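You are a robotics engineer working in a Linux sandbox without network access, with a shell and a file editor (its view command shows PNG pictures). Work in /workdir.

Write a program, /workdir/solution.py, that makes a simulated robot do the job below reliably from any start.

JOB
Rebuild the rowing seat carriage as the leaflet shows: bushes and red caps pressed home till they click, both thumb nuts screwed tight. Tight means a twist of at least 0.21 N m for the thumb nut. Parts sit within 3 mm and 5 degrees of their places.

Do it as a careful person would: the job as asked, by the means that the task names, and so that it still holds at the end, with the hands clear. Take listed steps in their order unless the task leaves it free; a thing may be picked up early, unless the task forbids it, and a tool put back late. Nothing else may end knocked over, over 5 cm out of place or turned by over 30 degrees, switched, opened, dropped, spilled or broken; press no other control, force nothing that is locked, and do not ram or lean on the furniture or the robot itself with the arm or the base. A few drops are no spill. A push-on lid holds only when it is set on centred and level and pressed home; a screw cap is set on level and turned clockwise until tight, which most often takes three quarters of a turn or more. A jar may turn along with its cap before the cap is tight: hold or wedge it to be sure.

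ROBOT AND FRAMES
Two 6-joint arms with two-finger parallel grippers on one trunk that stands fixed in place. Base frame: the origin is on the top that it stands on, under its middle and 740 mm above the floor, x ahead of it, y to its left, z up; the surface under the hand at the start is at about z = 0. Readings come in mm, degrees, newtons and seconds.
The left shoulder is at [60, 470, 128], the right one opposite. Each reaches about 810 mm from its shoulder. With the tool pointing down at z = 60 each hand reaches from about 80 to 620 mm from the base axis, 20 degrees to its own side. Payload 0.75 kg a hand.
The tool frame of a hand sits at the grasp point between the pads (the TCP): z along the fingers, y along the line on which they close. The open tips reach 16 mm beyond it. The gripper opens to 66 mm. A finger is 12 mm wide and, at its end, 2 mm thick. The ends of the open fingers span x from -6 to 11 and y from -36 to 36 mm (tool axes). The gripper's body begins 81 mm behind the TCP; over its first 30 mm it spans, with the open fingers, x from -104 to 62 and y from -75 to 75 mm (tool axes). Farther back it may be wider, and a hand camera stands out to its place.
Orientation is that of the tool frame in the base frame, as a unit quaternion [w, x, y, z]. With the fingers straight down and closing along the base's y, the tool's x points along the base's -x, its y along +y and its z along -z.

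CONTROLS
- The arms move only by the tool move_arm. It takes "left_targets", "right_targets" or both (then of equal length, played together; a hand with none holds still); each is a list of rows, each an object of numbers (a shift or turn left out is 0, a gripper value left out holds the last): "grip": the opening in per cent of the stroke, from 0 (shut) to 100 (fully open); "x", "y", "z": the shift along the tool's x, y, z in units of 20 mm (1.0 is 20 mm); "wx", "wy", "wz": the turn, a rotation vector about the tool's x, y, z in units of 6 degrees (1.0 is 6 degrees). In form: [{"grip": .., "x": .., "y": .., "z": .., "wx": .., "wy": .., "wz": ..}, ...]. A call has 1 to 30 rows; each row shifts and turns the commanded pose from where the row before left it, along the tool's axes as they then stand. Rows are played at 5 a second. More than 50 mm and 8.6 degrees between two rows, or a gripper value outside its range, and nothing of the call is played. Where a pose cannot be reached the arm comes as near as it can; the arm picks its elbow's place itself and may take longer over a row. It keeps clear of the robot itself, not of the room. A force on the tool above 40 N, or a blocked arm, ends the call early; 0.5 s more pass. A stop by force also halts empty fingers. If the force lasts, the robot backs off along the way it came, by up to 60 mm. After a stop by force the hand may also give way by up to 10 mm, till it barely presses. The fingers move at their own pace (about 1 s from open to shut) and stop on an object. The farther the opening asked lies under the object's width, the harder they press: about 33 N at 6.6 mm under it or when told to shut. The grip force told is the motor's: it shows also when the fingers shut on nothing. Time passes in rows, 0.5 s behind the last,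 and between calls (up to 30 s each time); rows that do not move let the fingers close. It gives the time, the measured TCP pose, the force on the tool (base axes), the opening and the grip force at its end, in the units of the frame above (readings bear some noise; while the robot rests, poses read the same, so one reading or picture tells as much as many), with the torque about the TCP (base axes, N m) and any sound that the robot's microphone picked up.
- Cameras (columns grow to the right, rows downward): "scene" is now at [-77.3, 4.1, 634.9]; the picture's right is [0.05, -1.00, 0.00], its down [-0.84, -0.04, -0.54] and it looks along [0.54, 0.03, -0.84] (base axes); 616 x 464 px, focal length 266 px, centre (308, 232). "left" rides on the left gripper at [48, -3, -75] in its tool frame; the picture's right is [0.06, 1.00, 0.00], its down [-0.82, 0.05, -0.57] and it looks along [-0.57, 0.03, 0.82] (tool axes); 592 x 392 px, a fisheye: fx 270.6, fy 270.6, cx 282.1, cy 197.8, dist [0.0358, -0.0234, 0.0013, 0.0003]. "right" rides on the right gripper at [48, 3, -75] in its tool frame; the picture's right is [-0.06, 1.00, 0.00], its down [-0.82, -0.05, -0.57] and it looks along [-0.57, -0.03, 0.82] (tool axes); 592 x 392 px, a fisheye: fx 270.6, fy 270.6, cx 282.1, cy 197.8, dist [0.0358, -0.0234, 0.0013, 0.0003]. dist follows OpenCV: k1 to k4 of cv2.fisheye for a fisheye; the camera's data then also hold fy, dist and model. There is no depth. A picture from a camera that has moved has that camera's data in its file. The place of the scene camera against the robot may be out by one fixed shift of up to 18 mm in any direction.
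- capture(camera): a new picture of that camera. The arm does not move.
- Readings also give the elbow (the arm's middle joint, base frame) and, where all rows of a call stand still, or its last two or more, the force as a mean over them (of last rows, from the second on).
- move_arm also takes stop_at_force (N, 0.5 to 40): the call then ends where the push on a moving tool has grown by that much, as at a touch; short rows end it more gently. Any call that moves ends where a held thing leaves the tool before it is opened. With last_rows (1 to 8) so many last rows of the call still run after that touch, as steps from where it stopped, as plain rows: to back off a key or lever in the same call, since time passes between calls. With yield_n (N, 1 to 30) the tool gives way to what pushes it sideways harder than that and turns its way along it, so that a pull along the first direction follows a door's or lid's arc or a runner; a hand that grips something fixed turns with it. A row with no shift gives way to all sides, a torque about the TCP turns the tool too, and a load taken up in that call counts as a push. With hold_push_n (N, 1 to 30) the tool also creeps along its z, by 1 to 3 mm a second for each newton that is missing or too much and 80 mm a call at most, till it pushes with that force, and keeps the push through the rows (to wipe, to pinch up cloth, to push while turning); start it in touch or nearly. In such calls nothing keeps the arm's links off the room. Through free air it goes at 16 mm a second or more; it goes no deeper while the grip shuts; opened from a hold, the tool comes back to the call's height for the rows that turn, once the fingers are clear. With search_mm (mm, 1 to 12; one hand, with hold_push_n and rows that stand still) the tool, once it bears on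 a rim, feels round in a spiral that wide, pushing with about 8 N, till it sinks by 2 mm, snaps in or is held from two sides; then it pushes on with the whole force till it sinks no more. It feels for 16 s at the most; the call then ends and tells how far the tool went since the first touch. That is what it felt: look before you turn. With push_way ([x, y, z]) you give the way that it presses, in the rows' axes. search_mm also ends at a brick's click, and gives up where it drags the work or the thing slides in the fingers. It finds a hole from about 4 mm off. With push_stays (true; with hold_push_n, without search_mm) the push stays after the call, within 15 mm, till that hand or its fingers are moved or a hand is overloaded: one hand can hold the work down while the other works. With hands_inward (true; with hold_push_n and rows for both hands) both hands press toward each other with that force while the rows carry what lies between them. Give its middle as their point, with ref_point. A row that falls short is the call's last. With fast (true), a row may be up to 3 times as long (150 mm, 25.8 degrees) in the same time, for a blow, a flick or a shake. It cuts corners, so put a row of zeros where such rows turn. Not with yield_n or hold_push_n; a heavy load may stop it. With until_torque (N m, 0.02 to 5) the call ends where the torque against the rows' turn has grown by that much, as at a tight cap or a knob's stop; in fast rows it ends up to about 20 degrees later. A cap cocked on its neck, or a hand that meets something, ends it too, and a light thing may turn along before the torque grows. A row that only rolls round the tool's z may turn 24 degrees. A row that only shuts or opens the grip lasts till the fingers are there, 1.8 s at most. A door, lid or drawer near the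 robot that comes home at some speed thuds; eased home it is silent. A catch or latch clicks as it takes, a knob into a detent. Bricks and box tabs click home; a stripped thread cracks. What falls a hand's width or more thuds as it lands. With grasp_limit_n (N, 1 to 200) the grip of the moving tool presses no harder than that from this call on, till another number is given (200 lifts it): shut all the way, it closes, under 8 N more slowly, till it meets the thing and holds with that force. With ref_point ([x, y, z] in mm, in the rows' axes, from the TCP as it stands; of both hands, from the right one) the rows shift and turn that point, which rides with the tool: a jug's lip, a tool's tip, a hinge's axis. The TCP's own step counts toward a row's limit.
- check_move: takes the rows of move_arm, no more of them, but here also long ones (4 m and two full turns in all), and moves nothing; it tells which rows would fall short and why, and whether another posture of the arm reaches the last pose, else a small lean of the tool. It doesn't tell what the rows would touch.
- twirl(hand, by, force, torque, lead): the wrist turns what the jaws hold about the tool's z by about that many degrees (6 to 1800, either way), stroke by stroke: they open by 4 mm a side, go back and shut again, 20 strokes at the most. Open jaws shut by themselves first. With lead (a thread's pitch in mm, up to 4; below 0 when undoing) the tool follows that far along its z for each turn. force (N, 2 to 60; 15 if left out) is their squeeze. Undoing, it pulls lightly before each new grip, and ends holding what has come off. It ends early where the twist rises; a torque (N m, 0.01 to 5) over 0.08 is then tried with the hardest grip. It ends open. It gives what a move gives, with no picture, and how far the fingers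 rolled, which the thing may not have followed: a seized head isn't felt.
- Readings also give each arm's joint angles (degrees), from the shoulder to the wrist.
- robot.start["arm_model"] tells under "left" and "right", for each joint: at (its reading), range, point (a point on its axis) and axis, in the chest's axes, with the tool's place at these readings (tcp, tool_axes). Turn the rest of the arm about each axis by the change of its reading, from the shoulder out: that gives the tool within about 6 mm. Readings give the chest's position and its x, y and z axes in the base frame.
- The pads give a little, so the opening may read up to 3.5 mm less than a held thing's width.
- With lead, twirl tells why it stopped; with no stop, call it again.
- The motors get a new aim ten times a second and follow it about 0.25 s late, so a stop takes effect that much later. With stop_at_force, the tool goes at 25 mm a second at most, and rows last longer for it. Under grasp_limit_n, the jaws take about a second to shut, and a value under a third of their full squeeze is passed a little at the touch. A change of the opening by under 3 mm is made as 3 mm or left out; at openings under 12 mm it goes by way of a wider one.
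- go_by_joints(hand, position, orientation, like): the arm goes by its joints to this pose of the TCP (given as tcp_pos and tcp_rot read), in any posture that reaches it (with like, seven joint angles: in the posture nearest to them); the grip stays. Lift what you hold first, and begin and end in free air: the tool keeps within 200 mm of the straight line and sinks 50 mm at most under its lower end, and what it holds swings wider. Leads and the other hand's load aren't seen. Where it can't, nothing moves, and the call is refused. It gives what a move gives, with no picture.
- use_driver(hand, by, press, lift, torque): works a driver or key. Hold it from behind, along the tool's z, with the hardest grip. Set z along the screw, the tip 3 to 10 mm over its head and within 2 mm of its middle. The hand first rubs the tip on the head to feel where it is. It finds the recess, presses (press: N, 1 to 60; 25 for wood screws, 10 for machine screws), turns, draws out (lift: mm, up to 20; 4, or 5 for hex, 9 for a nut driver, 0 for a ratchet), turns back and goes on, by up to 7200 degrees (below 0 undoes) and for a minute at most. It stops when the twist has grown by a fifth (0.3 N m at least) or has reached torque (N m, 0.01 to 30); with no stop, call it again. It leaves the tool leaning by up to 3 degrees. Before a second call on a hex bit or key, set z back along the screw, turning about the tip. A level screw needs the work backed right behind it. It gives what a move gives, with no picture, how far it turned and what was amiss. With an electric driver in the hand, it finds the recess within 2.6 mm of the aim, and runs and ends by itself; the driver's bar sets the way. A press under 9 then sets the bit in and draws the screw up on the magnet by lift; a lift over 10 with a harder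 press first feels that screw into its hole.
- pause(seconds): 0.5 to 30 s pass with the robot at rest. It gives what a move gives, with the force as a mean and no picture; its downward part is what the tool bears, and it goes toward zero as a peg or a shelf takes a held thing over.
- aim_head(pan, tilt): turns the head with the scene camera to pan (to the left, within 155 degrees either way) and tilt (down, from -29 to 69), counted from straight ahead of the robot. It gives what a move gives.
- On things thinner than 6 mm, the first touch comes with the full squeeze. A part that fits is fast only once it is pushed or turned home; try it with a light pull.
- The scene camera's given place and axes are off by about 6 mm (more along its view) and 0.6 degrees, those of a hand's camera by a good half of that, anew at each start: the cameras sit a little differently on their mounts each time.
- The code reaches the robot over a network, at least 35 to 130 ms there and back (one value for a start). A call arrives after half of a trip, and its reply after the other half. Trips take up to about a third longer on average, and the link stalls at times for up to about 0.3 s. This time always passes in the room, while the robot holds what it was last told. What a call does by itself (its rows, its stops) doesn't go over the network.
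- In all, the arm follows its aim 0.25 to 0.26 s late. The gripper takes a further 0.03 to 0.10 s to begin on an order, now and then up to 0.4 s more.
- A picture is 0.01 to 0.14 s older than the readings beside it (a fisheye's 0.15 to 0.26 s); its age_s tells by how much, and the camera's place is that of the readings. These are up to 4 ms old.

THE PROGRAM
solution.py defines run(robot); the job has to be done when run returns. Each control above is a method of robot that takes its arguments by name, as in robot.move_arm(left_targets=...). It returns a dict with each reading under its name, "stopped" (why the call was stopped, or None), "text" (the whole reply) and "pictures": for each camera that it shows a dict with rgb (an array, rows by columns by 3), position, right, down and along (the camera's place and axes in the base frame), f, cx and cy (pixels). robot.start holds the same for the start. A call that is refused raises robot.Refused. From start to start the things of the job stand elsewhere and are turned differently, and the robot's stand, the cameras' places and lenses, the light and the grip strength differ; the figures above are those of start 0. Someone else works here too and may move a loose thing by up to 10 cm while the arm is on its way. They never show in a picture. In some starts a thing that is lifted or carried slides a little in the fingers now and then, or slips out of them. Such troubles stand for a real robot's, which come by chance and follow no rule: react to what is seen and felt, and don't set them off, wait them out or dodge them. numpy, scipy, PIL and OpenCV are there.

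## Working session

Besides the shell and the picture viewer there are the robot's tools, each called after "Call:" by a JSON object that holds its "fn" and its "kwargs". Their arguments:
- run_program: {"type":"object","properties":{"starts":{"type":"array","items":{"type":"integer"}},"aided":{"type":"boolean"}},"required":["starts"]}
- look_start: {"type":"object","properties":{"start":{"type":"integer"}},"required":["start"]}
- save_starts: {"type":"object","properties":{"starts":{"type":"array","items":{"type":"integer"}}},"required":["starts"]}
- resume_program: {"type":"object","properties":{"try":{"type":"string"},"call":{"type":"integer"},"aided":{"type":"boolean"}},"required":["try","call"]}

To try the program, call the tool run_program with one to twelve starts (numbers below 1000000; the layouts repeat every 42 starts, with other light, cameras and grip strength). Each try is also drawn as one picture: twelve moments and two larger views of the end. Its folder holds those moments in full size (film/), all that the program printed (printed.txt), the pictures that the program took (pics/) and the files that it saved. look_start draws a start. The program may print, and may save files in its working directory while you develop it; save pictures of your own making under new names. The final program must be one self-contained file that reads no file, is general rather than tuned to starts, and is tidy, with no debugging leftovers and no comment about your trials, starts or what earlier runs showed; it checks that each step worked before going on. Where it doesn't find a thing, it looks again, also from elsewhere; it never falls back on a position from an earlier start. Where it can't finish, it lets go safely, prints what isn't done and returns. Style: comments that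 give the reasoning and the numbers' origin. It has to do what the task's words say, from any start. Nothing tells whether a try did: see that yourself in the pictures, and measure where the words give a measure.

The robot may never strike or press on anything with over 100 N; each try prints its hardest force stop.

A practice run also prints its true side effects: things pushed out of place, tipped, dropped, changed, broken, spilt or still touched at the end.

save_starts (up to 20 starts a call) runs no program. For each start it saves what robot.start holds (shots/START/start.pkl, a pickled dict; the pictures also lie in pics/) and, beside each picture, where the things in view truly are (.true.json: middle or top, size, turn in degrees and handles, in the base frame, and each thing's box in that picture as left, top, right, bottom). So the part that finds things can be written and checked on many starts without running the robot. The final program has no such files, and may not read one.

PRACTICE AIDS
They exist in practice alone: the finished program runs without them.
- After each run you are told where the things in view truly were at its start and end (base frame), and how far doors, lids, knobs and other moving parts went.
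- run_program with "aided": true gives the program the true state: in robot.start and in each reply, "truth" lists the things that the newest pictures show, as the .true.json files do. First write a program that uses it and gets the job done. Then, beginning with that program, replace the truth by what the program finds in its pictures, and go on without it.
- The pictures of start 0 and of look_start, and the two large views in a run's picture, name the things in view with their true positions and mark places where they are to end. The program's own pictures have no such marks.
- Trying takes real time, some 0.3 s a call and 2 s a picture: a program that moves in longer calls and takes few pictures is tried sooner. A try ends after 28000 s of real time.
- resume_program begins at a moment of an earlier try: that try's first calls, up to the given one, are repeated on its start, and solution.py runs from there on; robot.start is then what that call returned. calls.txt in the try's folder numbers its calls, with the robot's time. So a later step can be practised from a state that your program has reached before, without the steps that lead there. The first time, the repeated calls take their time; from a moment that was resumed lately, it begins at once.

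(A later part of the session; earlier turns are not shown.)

```bash
cd /workdir && cat src/70_job.py
```

```text
# ------------------------------------------------------------------ fetching parts

class Bench:
    """Both hands and what they know of the table: finds a part and gets it into the right hand."""

    def __init__(self, robot):
        self.robot, self.belief = robot, Belief()
        self.room = Room(self.belief)
        self.left, self.right = self.hands = [Hand(robot, hand, self.room) for hand in ("left", "right")]
        self.failed = []        # the tool poses from which going for the wanted part has come to nothing
        self.searches = 0       # how often the whole table has been searched for it
        # The last two come from a picture in which a fit degenerates; another look is the cure for them, too.
        self.mishaps = Trouble, robot.Refused, ValueError, cv2.error

    def scene_pose(self, stated, state):
        return nudge(stated, state[self.belief.at["scene"]])

    def scene(self):
        return View(self.robot.capture(camera="scene")["pictures"]["scene"])

    def survey(self):
        """Find the frame and the parts, and learn the errors of both arms."""
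        belief = self.belief
        for hand in self.hands:
            hand.find_fingers(self.robot.start["pictures"][hand.hand])
            hand.jump(hand.home)
        for pan, tilt in ((0, 60), (-15, 52), (15, 66)):
            self.robot.aim_head(pan=pan, tilt=tilt)
            view = self.scene()
            rough = spot_frame(view)
            if rough is not None:
                break
        else:
            raise Trouble("the frame is not in sight")
        belief.mean[belief.at["frame"]] = rough

        def place_of(state):
            return invert(self.scene_pose(view.pose, state)) @ belief.frame(state)

        start = search_edges(view, DECK_EDGES, place_of, belief.mean, belief.cov, greyness(view), (4, 3, 2))
        fit = fit_edges(view, lambda _: DECK_EDGES, place_of, belief.mean, belief.cov, (3, 2, 1.5), to_wood, start)
        say("scene frame", fit.share, fit.state[:9])  #DEV
        belief.mean, belief.cov = fit.state, fit.cov
        self.study(view)
        for hand in self.hands:
            hand.get_bearings()
            hand.rest()
        self.study(view)

    def study(self, scene):
        """List the parts and map the table anew from a picture of the scene camera."""
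        room, view = self.room, scene.without([])
        view.pose = self.scene_pose(scene.pose, self.belief.mean)
        room.clear()
        if not room.lid and not self.holder(PLATE):
            off_tray = (abs(carry(invert(self.belief.frame()), GROUND)[..., :2]) > TRAY_HALF).any(-1)
            place = spot_plate(view, off_tray & (length(GROUND - self.right.chain.shoulder) < 720))
            room.loose += [] if place is None else [Part(PLATE, place)]
        room.notice(view)
        room.carve(view)
        say("loose", *[f"{p.kind.name} {p.middle[:2].round()} {off_upright(p.axis):.0f} {p.score:.2f};" for p in room.loose if p.score > .5])  #DEV

    def overview(self):
        for hand in self.hands:
            hand.rest()
        self.study(self.scene())

    def holder(self, kind):
        return next((hand for hand in self.hands if hand.load is not None and hand.load.kind is kind), None)

    def use(self, hand):
        """Only one arm is over the table at a time."""
        (self.left if hand is self.right else self.right).rest()
        return hand

    def take_note(self, view):
        self.room.notice(view, 320)
        self.room.carve(view, 450)
        say("   sees", *[f"{p.kind.name} {p.middle} {off_upright(p.axis):.0f} {p.score:.2f};" for p in self.room.loose if p.close or p.kind in self.room.upset])  #DEV

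    def look_round(self, point, aside=0.0):
        """Look down on a place with the nearer hand, or with the right one wherever that reaches."""
        hand = self.right if length(point[:2] - self.right.chain.shoulder[:2]) < 600 else self.left
        view = self.use(hand).look_down(point * [1, 1, 0], 175, aside)
        # What seemed to be clutter from afar may turn out to be open table with the part on it.
        self.room.carve(view, 450)
        self.take_note(view)

    def search(self, kind):
        """Ever wider looks for a part that is missing; yields after each."""
        self.overview()
        yield True
        self.room.upset.add(kind)
        self.overview()
        yield True
        middle = self.belief.frame()[:3, 3]
        spots = [spot for spot in GROUND[15::35, 20::35].reshape(-1, 3) if self.room.on_table(spot)]
        spots.sort(key=lambda spot: length(spot - middle))
        for point, aside in [(middle, 70), (middle, -70), *zip(spots, repeat(0))]:
            self.look_round(point, aside)
            yield True
        self.failed, self.searches = [], self.searches + 1

    def failures(self, part):
        return [tool for tool in self.failed if length(part.middle - tool[:3, 3]) < 12 + part.kind.radius]

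    def candidate(self, kind):
        """The part of this kind that is easiest to take, the hand for it, and the grasp's yaw and tilt; or None."""
        best = 90, None
        for hand, part in product((self.right, self.left), (part for part in self.room.loose if part.kind is kind)):
            cell, failed = cells_of(part.middle), self.failures(part)
            if (part.sure or self.room.top[cell]) and not (part.close and self.room.clutter[cell]):
                # The left hand has to pass the part on, a poor match may be no part at all,
                # and one that has fallen on the frame is in the way.
                doubt = 18 * len(failed) if part.sure else 40 * len(failed) + 90 * ramp(part.score, 0.7, 0.25)
                in_the_way = part.middle[2] > DECK and part.sure
                extra = 3 * (hand is self.left) + doubt - 8 * part.close - 25 * in_the_way
                cost, *grasp = hand.best_grasp(part, best[0] - extra, failed)
                if grasp[0] is not None:
                    best = cost + extra, (part, hand, *grasp)
        if best[1]: say("candidate", kind.name, best[0], best[1][1].hand, best[1][0].middle, best[1][0].axis, best[1][0].score, *best[1][2:])  #DEV
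        return best[1]

    def measure(self, view, part):
        """Refine the pose of a part that lies loose. Gives the share of its edges that fit."""
        kind, upset = part.kind, part.kind in self.room.upset
        view = view.without(self.room.silhouettes(view, self.room.on_frame()))

        def fitted(place):
            start = Part(kind, place)
            spread = [4, 4, 2, 6, 6, 12] if start.lies else [4, 4, 2, 0.3, 0.3, 10 if kind.flutes else 0]
            place, share = fit_part(view, view.pose, start, spread)
            # An outline may fit in a wrong attitude, but the colours do not. Highlights miscolour up to a tenth.
            if upset and kind.hub:
                share -= 2 * max(miscoloured(view, view.pose, kind, place) - 0.1, 0)
            return share * (0.5 if upset and wrong_end(view, view.pose, kind, place) else 1), place

        # A part that may have fallen is tried the other way round, and then in every attitude.
        others = [[part.end_for_end()] * (not (kind.reversible or part.ends_known)),
                  [part.resting(axes, view.pose[:3, 3]) for axes in kind.attitudes(30)]]
        share, place = fitted(part.place)
        for starts, enough, better in zip(others * upset, (1, 0.72), (0.04, 0.12)):
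            if starts and share < enough:
                other = max(map(fitted, starts), key=lambda fit: fit[0])
                say("   other", share, other[0], other[1][:3, 2])  #DEV
                share, place = other if other[0] > share + better else (share, place)
        say("   near", share, step_to(place, part.place))  #DEV
        if share > 0.45:
            part.place, part.ends_known = place, share > 0.62
        return share

    def go_for(self, part, hand, yaw, tilt):
        """One step toward a round part: a look from near, or a look from nearer still and the grasp.

        False if the step has shown nothing that is worth going on with.
        """
        kind = part.kind
        self.use(hand)
        if not part.close:
            self.take_note(hand.look_from(hand.above(part, hand.grasp(part, yaw, min(tilt, 24)), 85 - kind.height)))
            return any(other.close and other.kind is kind and length(other.middle - part.middle) < 30 + 30 * part.lies
                       for other in self.room.loose)
        share = self.measure(hand.look_from(hand.above(part, hand.grasp(part, yaw, tilt), 22), kind.opening), part)
        # A part that may lie any way is matched more easily by chance. In poor light the edges may
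        # never be clear; the part's colour has then placed it well enough.
        if share < (0.6 if part.lies else 0.45) and not (len(self.failures(part)) > 1 and part.score > 0.75):
            part.close = False
            return False
        _, *grasp = hand.best_grasp(part)
        if grasp[0] is None:
            return False
        tool, axis = hand.grasp(part, *grasp), part.axis
        # The arm's errors change with its posture, so a grasp from elsewhere needs a look of its own.
        if length(step_to(tool, hand.tool())[3:]) > 50:
            self.measure(hand.look_from(hand.above(part, tool, 22), kind.opening), part)
            if part.axis @ axis < 0.9:
                return False
            tool = hand.grasp(part, grasp[0] + part.lies * wrap(heading(part.axis) - heading(axis)), grasp[1])
        hand.take(part, tool)
        self.room.loose.remove(part)
        hand.withdraw(25)
        return True

    def pick(self, kind):
        """Take a round part of this kind with either hand."""
        search = self.search(kind)
        for _ in range(80):
            choice, worthwhile = self.candidate(kind), False
            if choice is None:
                if next(search, False):
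                    continue
                break
            part, _, *grasp = choice
            try:
                worthwhile = self.go_for(*choice)
            finally:
                if not worthwhile:
                    self.failed.append(pose(part.middle, leaning(*grasp)))
                    if len(self.failures(part)) > 1:
                        self.room.upset.add(kind)
            if self.holder(kind):
                return
        raise Trouble(f"no {kind.name} is found within reach")

    def pick_plate(self):
        """Find out which side the plate's flange is on and how it leans, and take it by the flange."""
        hand = self.use(self.right)
        for aside in (0, 60, -60, 120):
            part = next((part for part in self.room.loose if part.kind is PLATE), None)
            if part is not None:
                view = hand.look_down(part.middle, 190, aside)
                part.place, share = max((fit_part(view, view.pose, Part(PLATE, part.place @ pose(axes=turn(Z * yaw))),
                                                  [8, 8, 8, 6, 6, 4], reaches=(12, 8, 5, 3, 2)) for yaw in (0, 180)),
                                        key=lambda fit: fit[1])
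                say("   plate", share, part.middle, part.axis * 57.3, heading(part.place[:3, 0]))  #DEV
                if share > 0.72:
                    break
            self.overview()
        else:
            raise Trouble("the side plate is not found")
        part.close = True
        self.take_note(view)
        _, *grasp = hand.best_grasp(part)
        say("candidate plate", _, *grasp)  #DEV
        if grasp[0] is None:
            raise Trouble("the side plate is out of reach")
        view = hand.look_from(hand.above(part, hand.grasp(part, *grasp), 25), PLATE.opening)
        place, share = fit_part(view, view.pose, part, [3, 3, 3, 2, 2, 1])
        say("   near", share, step_to(place, part.place))  #DEV
        if share < 0.6:
            raise Trouble("the side plate is no longer where it was")
        part.place = place
        hand.take(part, hand.grasp(part, *grasp))
        self.room.loose.remove(part)
        hand.withdraw(50)

    def hand_over(self, hand):
        """Put the held part down where the right hand can best take it."""
        spots = GROUND[::5, ::5].reshape(-1, 3)
        spots = spots[(length(spots - self.right.chain.shoulder) < 570) & (length(spots - hand.chain.shoulder) < 700)]
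        spots = spots[self.room.on_table(spots)]
        # A gripper that is tilted far needs more room.
        askew = abs(hand.skew(hand.load.kind, hand.load.axis)) > 20
        room = self.room.clearance(spots[:, None] + (60 if askew else 15) * spokes(8) + 5 * Z).min(1)
        way = length(spots - hand.tool()[:3, 3]) + length(spots - self.belief.frame()[:3, 3])
        points, best, wanted = gripper_points(round(hand.width + 11)), (80, None), 1.2
        for index in np.argsort(way + 20 * (40 - room))[:60]:
            tools = {yaw: hand.setting_down(spots[index], yaw) for yaw in range(0, 360, 30)}
            cramped = (40 - room[index]) / 8
            for cost, yaw in sorted((hand.awkwardness(tool, points) + cramped, yaw) for yaw, tool in tools.items()):
                part = hand.as_left(tools[yaw])
                more, *grasp = self.right.best_grasp(part, best[0] - cost)
                if grasp[0] is not None:
                    best, wanted = (cost + more, (spots[index], yaw)), 7 if part.lies else 1.2
                if not part.lies:
                    break
            if best[0] < wanted:
                break
        if best[1] is None:
            raise Trouble("no free place to put a part down")
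        say("hand over", *best)  #DEV
        hand.put_down(*best[1])

    def fetch(self, kind):
        """Get a part of this kind into the right hand, held from straight above."""
        for _ in range(8):
            if not self.holder(kind):
                self.pick_plate() if kind is PLATE else self.pick(kind)
            hand = self.use(self.holder(kind))
            hand.look()
            if kind is PLATE or (hand is self.right and off_upright(-hand.load.axis) < 8):
                return
            self.hand_over(hand)
        raise Trouble(f"could not get a good hold of a {kind.name}")


# ------------------------------------------------------------------ the job

# seat is the height of a part's underside when it is home; until it is pressed or screwed it stands higher by 'proud'.
Step = namedtuple("Step", "kind pin seat proud")
STEPS = [Step(kind, pin, seat, proud) for kind, pins, seat, proud in (
    (RING, AXLES, DECK, 0), (SEAT_ROLLER, AXLES, 36, 0), (BUSH, AXLES, 74, 10),
    (GUIDE_ROLLER, THIN_PINS, DECK, 0), (SLEEVE, THIN_PINS, 50, 0), (PLATE, [ALL_PINS], 90.5, 0),
    (NUT, AXLES, 94.5, 6.5), (CAP, THIN_PINS, 94.5, 6)) for pin in pins]


class Job(Bench):
    """The leaflet's steps, each done with the right hand, which alone reaches all four pins."""

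    PRESS = 38.0        # just under the force at which the robot ends a move
    TWIST = 0.38        # 0.21 N m are asked for; the wrist's friction adds 0.06 to the reading, and its noise 0.04
< truncated lines 294-334 >
...ide = 0
        hand.travel(hand.nearest(shifted(self.holding_at(step, top + 22, yaw), aside)))
        self.tried.append(heading(-hand.tool()[:3, 0]))
        self.belief.loosen("frame", [0.5, 0.5, 0.3])
        if not hand.see_frame(hand.look()):
            raise Trouble("the frame is not seen where it was")
        if step.kind is PLATE:
            hand.settle(self.holding_at(step, top + 18, yaw), 3)
            hand.look()
        hand.settle(hand.raised(self.holding_at(step, top, yaw), 7))
        return yaw

    def feel_for_pin(self, push):
        self.right.play([{}] * 3, hold_push_n=push, search_mm=4)
        say("   search", self.right.reading["stopped"], *[l for l in self.right.reading["text"].splitlines() if "first touch" in l or "heard" in l], invert(self.belief.frame())[:3] @ self.right.carried.place[:, 3])  #DEV
        self.right.check_load()

    def lower(self, step, yaw):
        """Lower the held part over its pin as far as it slides."""
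        hand, plate = self.right, step.kind is PLATE
        bores = [[pin.x, pin.y, 0] for pin in AXLES + THIN_PINS] if plate else [[0, 0, 0]]
        low = max(step.pin.smooth, step.seat + step.proud + 3)
        for attempt in range(2 if plate else 4):
            if attempt:
                self.feel_for_pin(8)
            hand.reach(self.holding_at(step, step.seat + step.proud - 2, yaw), 4, force=10 if plate else 14)
            if plate or hand.carried.place[2, 3] > low:
                # What rests on a pin's end or shoulder twists in the pads, which only the camera can tell.
                hand.look()
            if carry(hand.carried.place, bores)[:, 2].max() < low:
                return
        raise Trouble(f"the {step.kind.name} does not go over its pin")

    def push_on(self, step, yaw):
        """Set the held cap on its pin lightly, as a hard push on its rim would tip it in the fingers, and push it on.

        The arm gives by up to 25 mm under the full force, so the aim lies that much deeper.
        """
        hand = self.right
        hand.reach(self.holding_at(step, step.seat + step.proud - 3, yaw), 4, force=6)
        say("   cap at", carry(invert(self.belief.frame()), hand.carried.place[:3, 3]) - [step.pin.x, step.pin.y, 0])  #DEV
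        if not hand.clicked and hand.carried.place[2, 3] > step.pin.top - 2:
            self.feel_for_pin(8)
        if not hand.clicked:
            hand.reach(self.holding_at(step, step.seat - 25, yaw), 27, self.PRESS)
        if not hand.clicked and hand.carried.place[2, 3] > step.seat + step.proud + 2:
            self.feel_for_pin(15)

    def start_thread(self, step, yaw):
        """Set the held nut on its axle, lean on it lightly, and turn it about its own axis to take the thread."""
        hand = self.right
        # The soft arm presses with 1.5 N for each mm that its aim lies too deep; a stop by force would undo that push.
        hand.slide(self.holding_at(step, step.pin.top - 6, yaw), pace=3)
        touch, start, path = hand.carried.place[2, 3], hand.angles, []
        say("   set on", touch, hand.reading["right_force"], hand.reading["stopped"], carry(invert(self.belief.frame()), hand.carried.place[:3, 3]))  #DEV
        # The wrist alone turns it: a large joint that reversed would lift it off.
        for turned in np.linspace(0, min(200, 150 - start[5]), 26):
            angles = hand.spared(hand.solve(self.holding_at(step, touch, yaw - turned)), start, np.array([6, 6]))
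            path.append(np.r_[start[:3], angles[3:]])
        hand.follow(path, until_torque=self.TWIST)
        hand.bias[:] = 0
        self.turned += hand.angles[5] - start[5]
        say("   thread", touch, self.turned, hand.reading["stopped"], carry(invert(self.belief.frame()), hand.carried.place[:3, 3]))  #DEV
        # A nut that has taken its thread stands on the axle's middle. Any other would fall when it is let go.
        view, lid = hand.look(), self.room.lid.place
        plate, share = fit_part(view, view.pose, Part(PLATE, self.belief.frame() @ lid), [3, 3, 3, 0.7, 0.7, 0.7])
        x, y, _ = carry(lid @ invert(plate), hand.carried.place[:3, 3])
        say("   on axle", share, np.array([x - step.pin.x, y - step.pin.y, _]))  #DEV
        aside = np.hypot(x - step.pin.x, y - step.pin.y) > (3 if share > 0.55 else 5.5)
        if self.turned < 250 and (aside or hand.carried.place[2, 3] > touch + 2.5):
            hand.roll(-self.turned - 5, 12)
            raise Trouble("the thumb nut has not taken its thread")

    def tighten(self):
        """Turn on in small steps, as the wrist adds up to 0.3 N m a degree. True once the twist reads enough twice."""
        hand, firm = self.right, 0
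        for _ in range(32):
            if firm < 2 and hand.angles[5] < 168:
                hand.roll(0 if firm else 0.8)
                firm = firm + 1 if hand.twist > self.TWIST else 0
                say("   tighten", hand.angles[5], hand.twist)  #DEV
        return firm == 2

    def screw(self, step):
        """Screw down the nut that is between the fingers, stroke by stroke. True once it is tight."""
        hand = self.right
        for _ in range(9):
            # Going back by whole flutes, the pads meet the knob as they left it.
            hand.grip(NUT.opening - 2)
            hand.roll(-45 * ((hand.angles[5] + 168) // 45))
            facing = heading(-hand.tool()[:3, 0])
            hand.settle(pose(self.on_pin(step, step.seat + 14 + TIP)[:3, 3], leaning(facing)), 1)
            hand.grip(0)
            if not hand.holds(NUT):
                break
            # A stop takes 0.3 s, so the stroke that may reach the seat is a slow one.
            before = hand.angles[5]
            free = hand.roll(150 - before, 24 if self.turned < self.THREAD - 450 else 9, until_torque=0.2)
            tight = not free and self.tighten()
            self.turned += hand.angles[5] - before
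            say("   stroke", self.turned, free, tight, hand.width, 100 * hand.reading["right_torque"][2], *[l for l in hand.reading["text"].splitlines() if "heard" in l])  #DEV
            if tight:
                # One that stops well before the end of its thread has met something other than its seat.
                return self.turned > self.THREAD - 500
        return False

    def put_on(self, step, yaw):
        """Bring the held part down on its pin, let it go, and note whether it was felt or heard to be home."""
        hand, kind = self.right, step.kind
        {NUT: self.start_thread, CAP: self.push_on}.get(kind, self.lower)(step, yaw)
        height, hand.load = hand.carried.place[2, 3], None
        self.home = hand.clicked if step.proud else height < step.seat + 5
        self.mount(step)
        if kind is NUT:
            self.home = self.screw(step)
        hand.grip(kind.opening - 1)
        clear = max(step.pin.top, max(height, step.seat) + kind.height) + (48 if kind is PLATE else 22)
        hand.withdraw(clear - carry(hand.tool(), TIP * Z)[2])

    def mount(self, step):
        self.mounted = Part(step.kind, pose([step.pin.x, step.pin.y, step.seat]))
        self.room.fitted.append(self.mounted)

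    def unmount(self):
        self.room.fitted.remove(self.mounted)
        self.mounted = None

    def press(self, step):
        """Press a bush or a cap home with the fingertips. True if it clicked."""
        hand, top = self.right, step.seat + step.kind.height
        # On a bush the tips stand on the flange, either side of the axle's end.
        opening = 17 if step.kind is BUSH else 6
        yaw = self.best_yaw(step, lambda yaw: self.tips_at(step, top, yaw), opening, ())
        hand.travel(hand.nearest(self.tips_at(step, top + step.proud + 22, yaw)), opening)
        hand.settle(hand.raised(self.tips_at(step, top + step.proud, yaw), 7))
        hand.clicked = False
        hand.reach(self.tips_at(step, top - 25, yaw), 26, self.PRESS)
        hand.withdraw(top + step.proud + 25 - carry(hand.tool(), TIP * Z)[2])
        return hand.clicked

    def see_on_pin(self, view, step, heights, spread):
        """The best fit, as (share, Part), of a part that stands on its pin at about one of these heights."""
        fits = [(0, None)]
        for height in heights:
            place, share = fit_part(view, view.pose, Part(step.kind, self.on_pin(step, height)), spread)
            say("   check", share, step_to(place, self.on_pin(step, step.seat)))  #DEV
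            if length(place[:2, 3] - self.on_pin(step, 0)[:2, 3]) < 5:
                fits.append((share, Part(step.kind, place)))
        return max(fits, key=lambda fit: fit[0])

    def inspect(self, step):
        """The part that is seen on a pin, or None. Looks from a second and third side if need be."""
        hand, kind, tried, views = self.right, step.kind, [], []
        spread = np.array([1.5, 1.5, 4, 2, 2, 1] if kind is PLATE else [1, 1, 4, 0.3, 0.3, 10 if kind.flutes else 0])
        for look in range(3):
            if look or length(hand.tool()[:2, 3] - self.on_pin(step, 0)[:2, 3]) > 70:
                yaw = self.best_yaw(step, lambda yaw: self.tips_at(step, 125, yaw), STROKE, tried)
                height = 200 if kind is PLATE else step.pin.top + kind.height / 2 + 37
                views.append(hand.look_from(self.tips_at(step, height, yaw)))
            else:
                if hand.width < kind.opening - 3:
                    hand.grip(STROKE)
                views.append(hand.look())
            tried.append(heading(-hand.tool()[:3, 0]))
            share, part = self.see_on_pin(views[-1], step, (step.seat, step.seat + (step.proud or 10)), spread)
            if share > 0.5:
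                return part
        # It may have cocked and stuck farther up. So loose a fit has to hold in two views.
        heights = np.arange(step.pin.top - 4, step.seat, -13)
        fits = sorted((self.see_on_pin(view, step, heights, spread + [1.5, 1.5, 3, 9, 9, 0]) for view in views),
                      key=lambda fit: -fit[0])
        (best, part), (second, other) = fits[:2]
        return part if best > 0.6 and second > 0.45 and length(part.middle - other.middle) < 8 else None

    def secure(self, step):
        """See that the part on a pin is down on its seat and, where it has to be, pressed or screwed fast."""
        kind = step.kind
        if kind is BUSH and not self.home:
            self.home = self.press(step)
        for attempt in range(4):
            part = self.inspect(step)
            if part is None and self.home:
                return
            if part is None:
                self.unmount()
                self.room.upset.add(kind)
                self.lost_at = self.on_pin(step, 0)[:3, 3]
                raise Trouble(f"the {kind.name} is not on its pin")
            # The eye judges a height to about 3 mm, so it overrules the hand only where it clearly differs.
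            high = carry(part.place, kind.hull)[:, 2].max() - step.seat - kind.height
            if (self.home and high < 7) or (not step.proud and high < 4):
                return
            if kind not in (BUSH, CAP):
                self.regrip(step, part)
            elif high < 3 and attempt > 1:
                # What is low and has stayed silent under two more full pushes has clicked unheard.
                return
            else:
                self.home = self.press(step)
        raise Trouble(f"the {kind.name} does not go home")

    def regrip(self, step, part):
        """Take a part again that has stuck on its pin or is not yet tight, and go on with it."""
        hand = self.right
        yaw = (hand.best_grasp(part)[1] if step.kind is PLATE else
               self.best_yaw(step, lambda yaw: hand.grasp(part, yaw, 0), step.kind.opening))
        tool, gap = hand.grasp(part, yaw, 0), max(25, step.pin.top + 20 - part.middle[2])
        hand.travel(hand.nearest(hand.above(part, tool, gap)), step.kind.opening)
        hand.take(part, tool)
        self.unmount()
        self.put_on(step, heading((invert(self.belief.frame()) @ part.place)[:3, 0]) * (step.kind is not PLATE))

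    def recover(self, step):
        """Get the hands clear after a mishap, and find out where things now are."""
        fell = None
        for hand in self.hands:
            if hand.load is not None and not hand.holds(hand.load.kind):
                fell, hand.load = hand.carried, None
                self.room.upset.add(fell.kind)
                self.lost_at = fell.middle
            hand.get_clear()
        if fell and self.mounted is None and length(fell.middle[:2] - self.on_pin(step, 0)[:2, 3]) < 80:
            self.use(self.right)
            if self.inspect(step):
                self.mount(step)
        if self.mounted is not None or self.holder(PLATE):
            return
        if self.right.load is not None and self.tried:
            # If it fails from two sides, the fault is more likely in the hold than in the aim.
            if len(self.tried) % 2 == 0:
                self.hand_over(self.right)
            self.right.get_bearings()
            return
        self.overview()
        if self.lost_at is not None:
            point, self.lost_at = self.lost_at, None
            self.look_round(point)

    def do(self, step):
        self.mounted, self.home, self.tried, self.turned = None, False, [], 0.0
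        self.failed, self.searches, self.lost_at, trouble = [], 0, None, None
        for _ in range(10):
            try:
                if trouble:
                    self.recover(step)
                if self.mounted is None:
                    self.fetch(step.kind)
                    self.turned = 0.0
                    self.put_on(step, self.aim(step))
                self.secure(step)
                return
            except self.mishaps as error:
                trouble = error
                say("TROUBLE", error, "" if isinstance(error, Trouble) else __import__("traceback").format_exc())  #DEV
            if self.searches > 1:
                break
        raise Trouble(trouble)

    def finish(self):
        """Put back what is still held, and take both hands away."""
        for hand in self.hands:
            with suppress(*self.mishaps):
                if hand.load is not None:
                    self.use(hand).put_back()
        for hand in self.hands:
            with suppress(*self.mishaps):
                if self.room.field is not None:
                    hand.rest()


def run(robot):
    robot = logged(robot)  #DEV
    job, done = Job(robot), 0
    try:
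        job.survey()
        for step in STEPS:
            say("STEP", done, step.kind.name); checkpoint(job, done)  #DEV
            job.do(step)
            done += 1
            if step.kind is PLATE:
                # What lay under the plate is now in sight.
                job.overview()
    except job.mishaps as trouble:
        print(f"Stopped: {trouble}. Not done: {', '.join(step.kind.name for step in STEPS[done:])}.")
    job.finish()
```

```bash
cd /workdir && awk '/STEP 13/,0' runs/027_start56/notes.txt | cut -c1-220; echo ------; awk '/STEP 13/,0' runs/027_start62/notes.txt | cut -c1-220
```

```text
[676 p147 t1153] STEP 13 push cap
[676 p147 t1153] candidate push cap 0.35 right [105.5 -33.5   8. ] [0. 0. 1.] 0.97 24.05 0
[679 p148 t1158]    sees push cap [106.5 -33.5   8. ] 0 0.99; thumb nut [-34.5  35.2  15.6] 90 0.35; thumb nut [364.8  16.8  42.1] 66 0.55; thumb nut [257.5 -39.2  43.5] 90 0.50; thumb nut [ 723.2 -369.8   12.5] 0 0.37; 
[679 p148 t1158] candidate push cap -7.80 right [106.5 -33.5   8. ] [0. 0. 1.] 0.99 23.92 0
[681 p149 t1160]    near 1.00 [ 0.5  0.4  0.6  0.  -0.  -0. ]
[682 p149 t1161]    settle [-0.2 -0.3 -0.8] [ 0.   0.1 -0. ]
[683 p149 t1163]    reach [0.  0.4 0.7] [ 1. -0. -0.] [0.1, 0.5, 1.4] 
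[684 p149 t1164]    grip 17.20 32.40 [0.2, 0.6, 5.3]
[686 p150 t1165]    load push cap 1.00 [ 2.4 -0.2 19.3] [  0.3   0.  -57.3] 17.20
[688 p151 t1168]    load push cap 1.00 [ 2.7 -0.2 18.9] [  0.1   0.1 -57.3] 17.20
[688 p151 t1168]    frame right 0.90 80 [-0.4 -0.6  0.9 -0.1  0.1  0.1]
[689 p151 t1170]    settle [ 0.5 -0.6  2.4] [-0.3 -0.9  0. ]
[690 p151 t1171]    settle [-0.  -0.3  3.5] [-0.4 -0.8  0. ]
[691 p151 t1173]    settle [-0.   1.6  1.6] [-0.  -0.8  0. ]
[692 p151 t1174]    settle [0.3 0.5 0.6] [-0.6 -0.7  0. ]
[693 p151 t1176]    reach [ 0.4 -0.4 -7.2] [-0.8 -0.8  0.1] [0.6, 0.2, 0.9] stopp
[694 p151 t1177]    reach [ 0.2 -0.4 -7. ] [-0.8 -0.7  0. ] [-2.5, -4.4, 1.8] 
[694 p151 t1177]    cap at [ -0.2   0.4 104.5]
[695 p151 t1182]    search stopped in row 3 (right hand): it sank and bears again, or is held from two sides; the commanded pose is now the measured one the right tool went since the first touch: [-0.5, -1.1, -6.7] [-37.
[696 p151 t1184]    reach [  1.5   0.4 -25.2] [-0.6 -0.9 -0.4] [-5.7, -10.8, 31.5]  heard: snap
[699 p152 t1188]    check 1.00 [-0.4 -0.4  0.6 -0.1 -0.1  0. ]
[699 p152 t1188]    check 1.00 [-0.6 -0.2  1.2 -0.1 -0.1 -0. ]
[699 p152 t1188] STEP 14 push cap
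[699 p152 t1188] candidate push cap 55.62 right [ 433.5 -210.2    8. ] [0. 0. 1.] 0.42 4.82 0
[702 p153 t1192]    sees push cap [ 432. -208.    8.] 0 0.99; thumb nut [-34.5  35.2  15.6] 90 0.35; thumb nut [364.8  16.8  42.1] 66 0.55; thumb nut [257.5 -39.2  43.5] 90 0.50; thumb nut [ 723.2 -369.8   12.5] 0 0.37; 
[702 p153 t1192] candidate push cap -7.90 right [ 432. -208.    8.] [0. 0. 1.] 0.99 5.16 0
[704 p154 t1194]    near 1.00 [-0.2  0.9  0.  -0.  -0.   0. ]
[705 p154 t1196]    settle [ 1.1 -1.   0.3] [-0.3 -0.1  0. ]
[706 p154 t1197]    settle [-0.3  0.1  1.2] [ 0.   0.1 -0.1]
[707 p154 t1199]    reach [2.7 0.9 1.6] [ 0.8 -1.4  0.1] [-1.4, -0.9, 0.6] 
[708 p154 t1200]    grip 17.20 32.00 [-2.0, -1.4, 3.4]
[710 p155 t1201]    load push cap 1.00 [-0.2 -0.1 18.9] [  1.4   0.1 -57.3] 17.20
[712 p156 t1204]    load push cap 1.00 [-0.4 -0.1 19.2] [  1.4   0.  -57.3] 17.20
[712 p156 t1204]    frame right 0.94 72 [-0.7  0.6 -0.5 -0.   0.1 -0.3]
[713 p156 t1206]    settle [ 0.4 -0.1 -0.5] [0.3 0.2 0.2]
[714 p156 t1207]    reach [ 1.2 -1.2 -0.8] [ 0.6  0.1 -0.4] [0.2, 1.3, 0.9] 
[714 p156 t1207]    cap at [-1.2  1.2 98.3]
[715 p156 t1209]    reach [  0.8  -2.7 -23.4] [-0.   0.7 -0.3] [-6.7, -9.1, 35.9] 
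[718 p157 t1213]    check 0.98 [-1.   0.2  0.2  0.  -0.   0. ]
[718 p157 t1213]    check 0.98 [-1.2 -0.   0.8  0.  -0.  -0. ]
[720 p157 t1216]    settle [-0.9  0.9 -0.4] [0.4 0.2 0.2]
[721 p157 t1217]    settle [ 0.2 -0.5 -0.6] [-0.1 -0.1  0.1]
[722 p157 t1220]    reach [ -0.7   0.1 -28.3] [-0.8  0.4 -0.1] [-0.1, -1.4, 0.6] stopp
[723 p157 t1222]    reach [ -4.8  -6.4 -27.1] [-2.8  1.6 -0. ] [-3.9, -6.4, 29.7] 
[724 p157 t1225]    reach [ -4.8  -6.3 -27. ] [-3.4  1.8  0.1] [-4.6, -7.4, 36.5] 
[727 p158 t1228]    check 1.00 [-0.5  0.1  0.1  0.  -0.  -0. ]
[727 p158 t1228]    check 1.00 [-0.7 -0.1  0.7  0.  -0.   0. ]
[730 p158 t1232]    settle [ 2.1 -0.8 -0.7] [-0.  -0.6 -0.2]
[731 p158 t1233]    settle [ 0.2 -0.2  0.1] [ 0.1 -0.1 -0.2]
[732 p158 t1235]    reach [ -0.8  -0.3 -28.3] [-0.4  0.7  0.1] [-0.3, -0.8, 1.7] stopp
[733 p158 t1238]    reach [ -4.3  -6.2 -27.3] [-2.5  1.8  0.3] [-4.3, -7.3, 30.2] 
[734 p158 t1240]    reach [ -4.2  -6.1 -27.1] [-2.6  1.8  0.1] [-5.4, -7.8, 33.4] 
[737 p159 t1243]    check 0.98 [-0.6  0.   0.1  0.1 -0.   0. ]
[737 p159 t1243]    check 0.98 [-0.8 -0.1  0.7  0.1 -0.  -0. ]
------
[515 p106 t856] STEP 13 push cap
[515 p106 t856] candidate push cap 0.36 right [ 308.  -273.8    8. ] [0. 0. 1.] 1.00 -36.66 0
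[518 p107 t861]    sees push cap [ 309.5 -272.8    8. ] 0 0.98;
[518 p107 t861] candidate push cap -7.84 right [ 309.5 -272.8    8. ] [0. 0. 1.] 0.98 23.32 0
[520 p108 t864]    near 0.95 [-0.5  0.2 -0.4  0.1 -0.  -0. ]
[521 p108 t865]    settle [0.3 1.  1.6] [ 0.1  0.2 -0.1]
[522 p108 t867]    reach [ 1.  -0.2 -0.8] [ 0.8 -1.   0.3] [-0.3, 0.4, 0.8] 
[523 p108 t868]    grip 17.00 32.70 [0.8, -0.1, 4.0]
[525 p109 t869]    load push cap 1.00 [ 1.3 -0.1 20.8] [  1.3  -0.1 -57.3] 17.00
[527 p110 t873]    load push cap 1.00 [ 1.8 -0.2 20.1] [  1.   -0.  -57.3] 17.00
[527 p110 t873]    frame right 0.86 72 [-1.   0.6  0.3  0.   0.1 -0.1]
[528 p110 t875]    settle [0.2 0.6 0.8] [ 0.1 -0.  -0.4]
[529 p110 t876]    settle [0.2 0.4 0.6] [-0.2  0.2  0.1]
[530 p110 t878]    reach [ 1.9 -0.  -0.4] [ 0.4 -0.2  0. ] [-0.5, -1.6, 0.0] 
[530 p110 t878]    cap at [-1.9  0.  97.9]
[531 p110 t880]    reach [  0.9  -0.6 -25.5] [-0.1  0.3  0.1] [-4.6, -8.0, 26.1] 
[534 p111 t883]    check 1.00 [-0.6  0.6  1.7 -0.1  0.  -0. ]
[534 p111 t883]    check 1.00 [-0.8  0.8  2.5 -0.1  0.   0. ]
[536 p111 t886]    settle [ 0.5  0.6 -1.8] [0.3 0.3 0. ]
[537 p111 t887]    settle [ 0.4  0.3 -1.8] [0.1 0.2 0. ]
[538 p111 t890]    reach [ -1.2   0.1 -27.7] [-0.6  1.   0. ] [-3.7, -8.6, 31.7] 
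[539 p111 t893]    reach [ -1.    0.4 -27.6] [-0.7  0.9  0.2] [0.8, -1.1, 4.7] stopp
[542 p112 t896]    check 0.98 [-0.1  0.7  1.8 -0.1  0.   0. ]
[542 p112 t896]    check 0.98 [-0.2  0.9  2.5 -0.1  0.   0. ]
[545 p112 t900]    settle [ 0.2  2.7 -0.6] [ 0.1 -0.   0. ]
[546 p112 t901]    settle [-0.3  0.3 -0.1] [-0.7  0.1 -0. ]
[547 p112 t904]    reach [ -1.   -0.5 -27.6] [-0.8 -0.3  0. ] [-4.9, -8.9, 28.7] 
[548 p112 t906]    reach [ -0.3  -0.6 -27.6] [-1.1 -0.5  0.2] [-0.1, 1.2, 4.6] stopp
[551 p113 t909]    check 1.00 [ 0.1  0.6  1.7 -0.1  0.  -0. ]
[551 p113 t909]    check 1.00 [-0.1  0.8  2.7 -0.1 -0.  -0. ]
[551 p113 t909] STEP 14 push cap
[551 p113 t909] candidate push cap 0.39 right [ 183.2 -116.8    8. ] [0. 0. 1.] 0.97 -34.24 0
[554 p114 t912]    sees push cap [ 184.8 -118.5    8. ] 0 0.98;
[554 p114 t912] candidate push cap -7.38 right [ 184.8 -118.5    8. ] [0. 0. 1.] 0.98 145.45 0
[556 p115 t919]    near 0.88 [-2.2 -1.2 -0.1  0.   0.  -0. ]
[557 p115 t920]    settle [ 1.2 -0.4  0.5] [ 0.1 -0.7 -0.2]
[558 p115 t922]    reach [-0.2  1.1  0.4] [ 1.  -0.6 -0.1] [-0.1, 0.5, 1.1] 
[559 p115 t923]    grip 17.20 33.30 [1.6, 0.8, 4.7]
[561 p116 t924]    load push cap 1.00 [ 0.8 -0.1 19.8] [  0.3   0.1 -57.3] 17.20
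[563 p117 t928]    load push cap 1.00 [ 0.9 -0.1 19.7] [  0.3   0.  -57.3] 17.20
[563 p117 t928]    frame right 0.91 65 [-0.7  0.4  0.2  0.   0.1 -0.1]
[564 p117 t930]    settle [-0.6  1.7  0. ] [ 0.3 -0.2  0.2]
[565 p117 t931]    settle [0.4 0.7 0.9] [-0.  -0.5  0.2]
[566 p117 t932]    reach [ 0.6 -1.6  0.5] [-0.  -0.8 -0.2] [-0.2, 1.7, 1.7] 
[566 p117 t932]    cap at [-0.6  1.6 97. ]
[567 p117 t935]    reach [ -0.4  -2.4 -23.1] [-0.9 -0.1  0.1] [-7.0, -6.4, 32.8]  heard: snap
[570 p118 t937]    check 0.81 [-1.5  1.4  1.6  0.1 -0.   0. ]
[570 p118 t937]    check 0.84 [-1.7  1.2  2.2  0.  -0.1  0. ]
```

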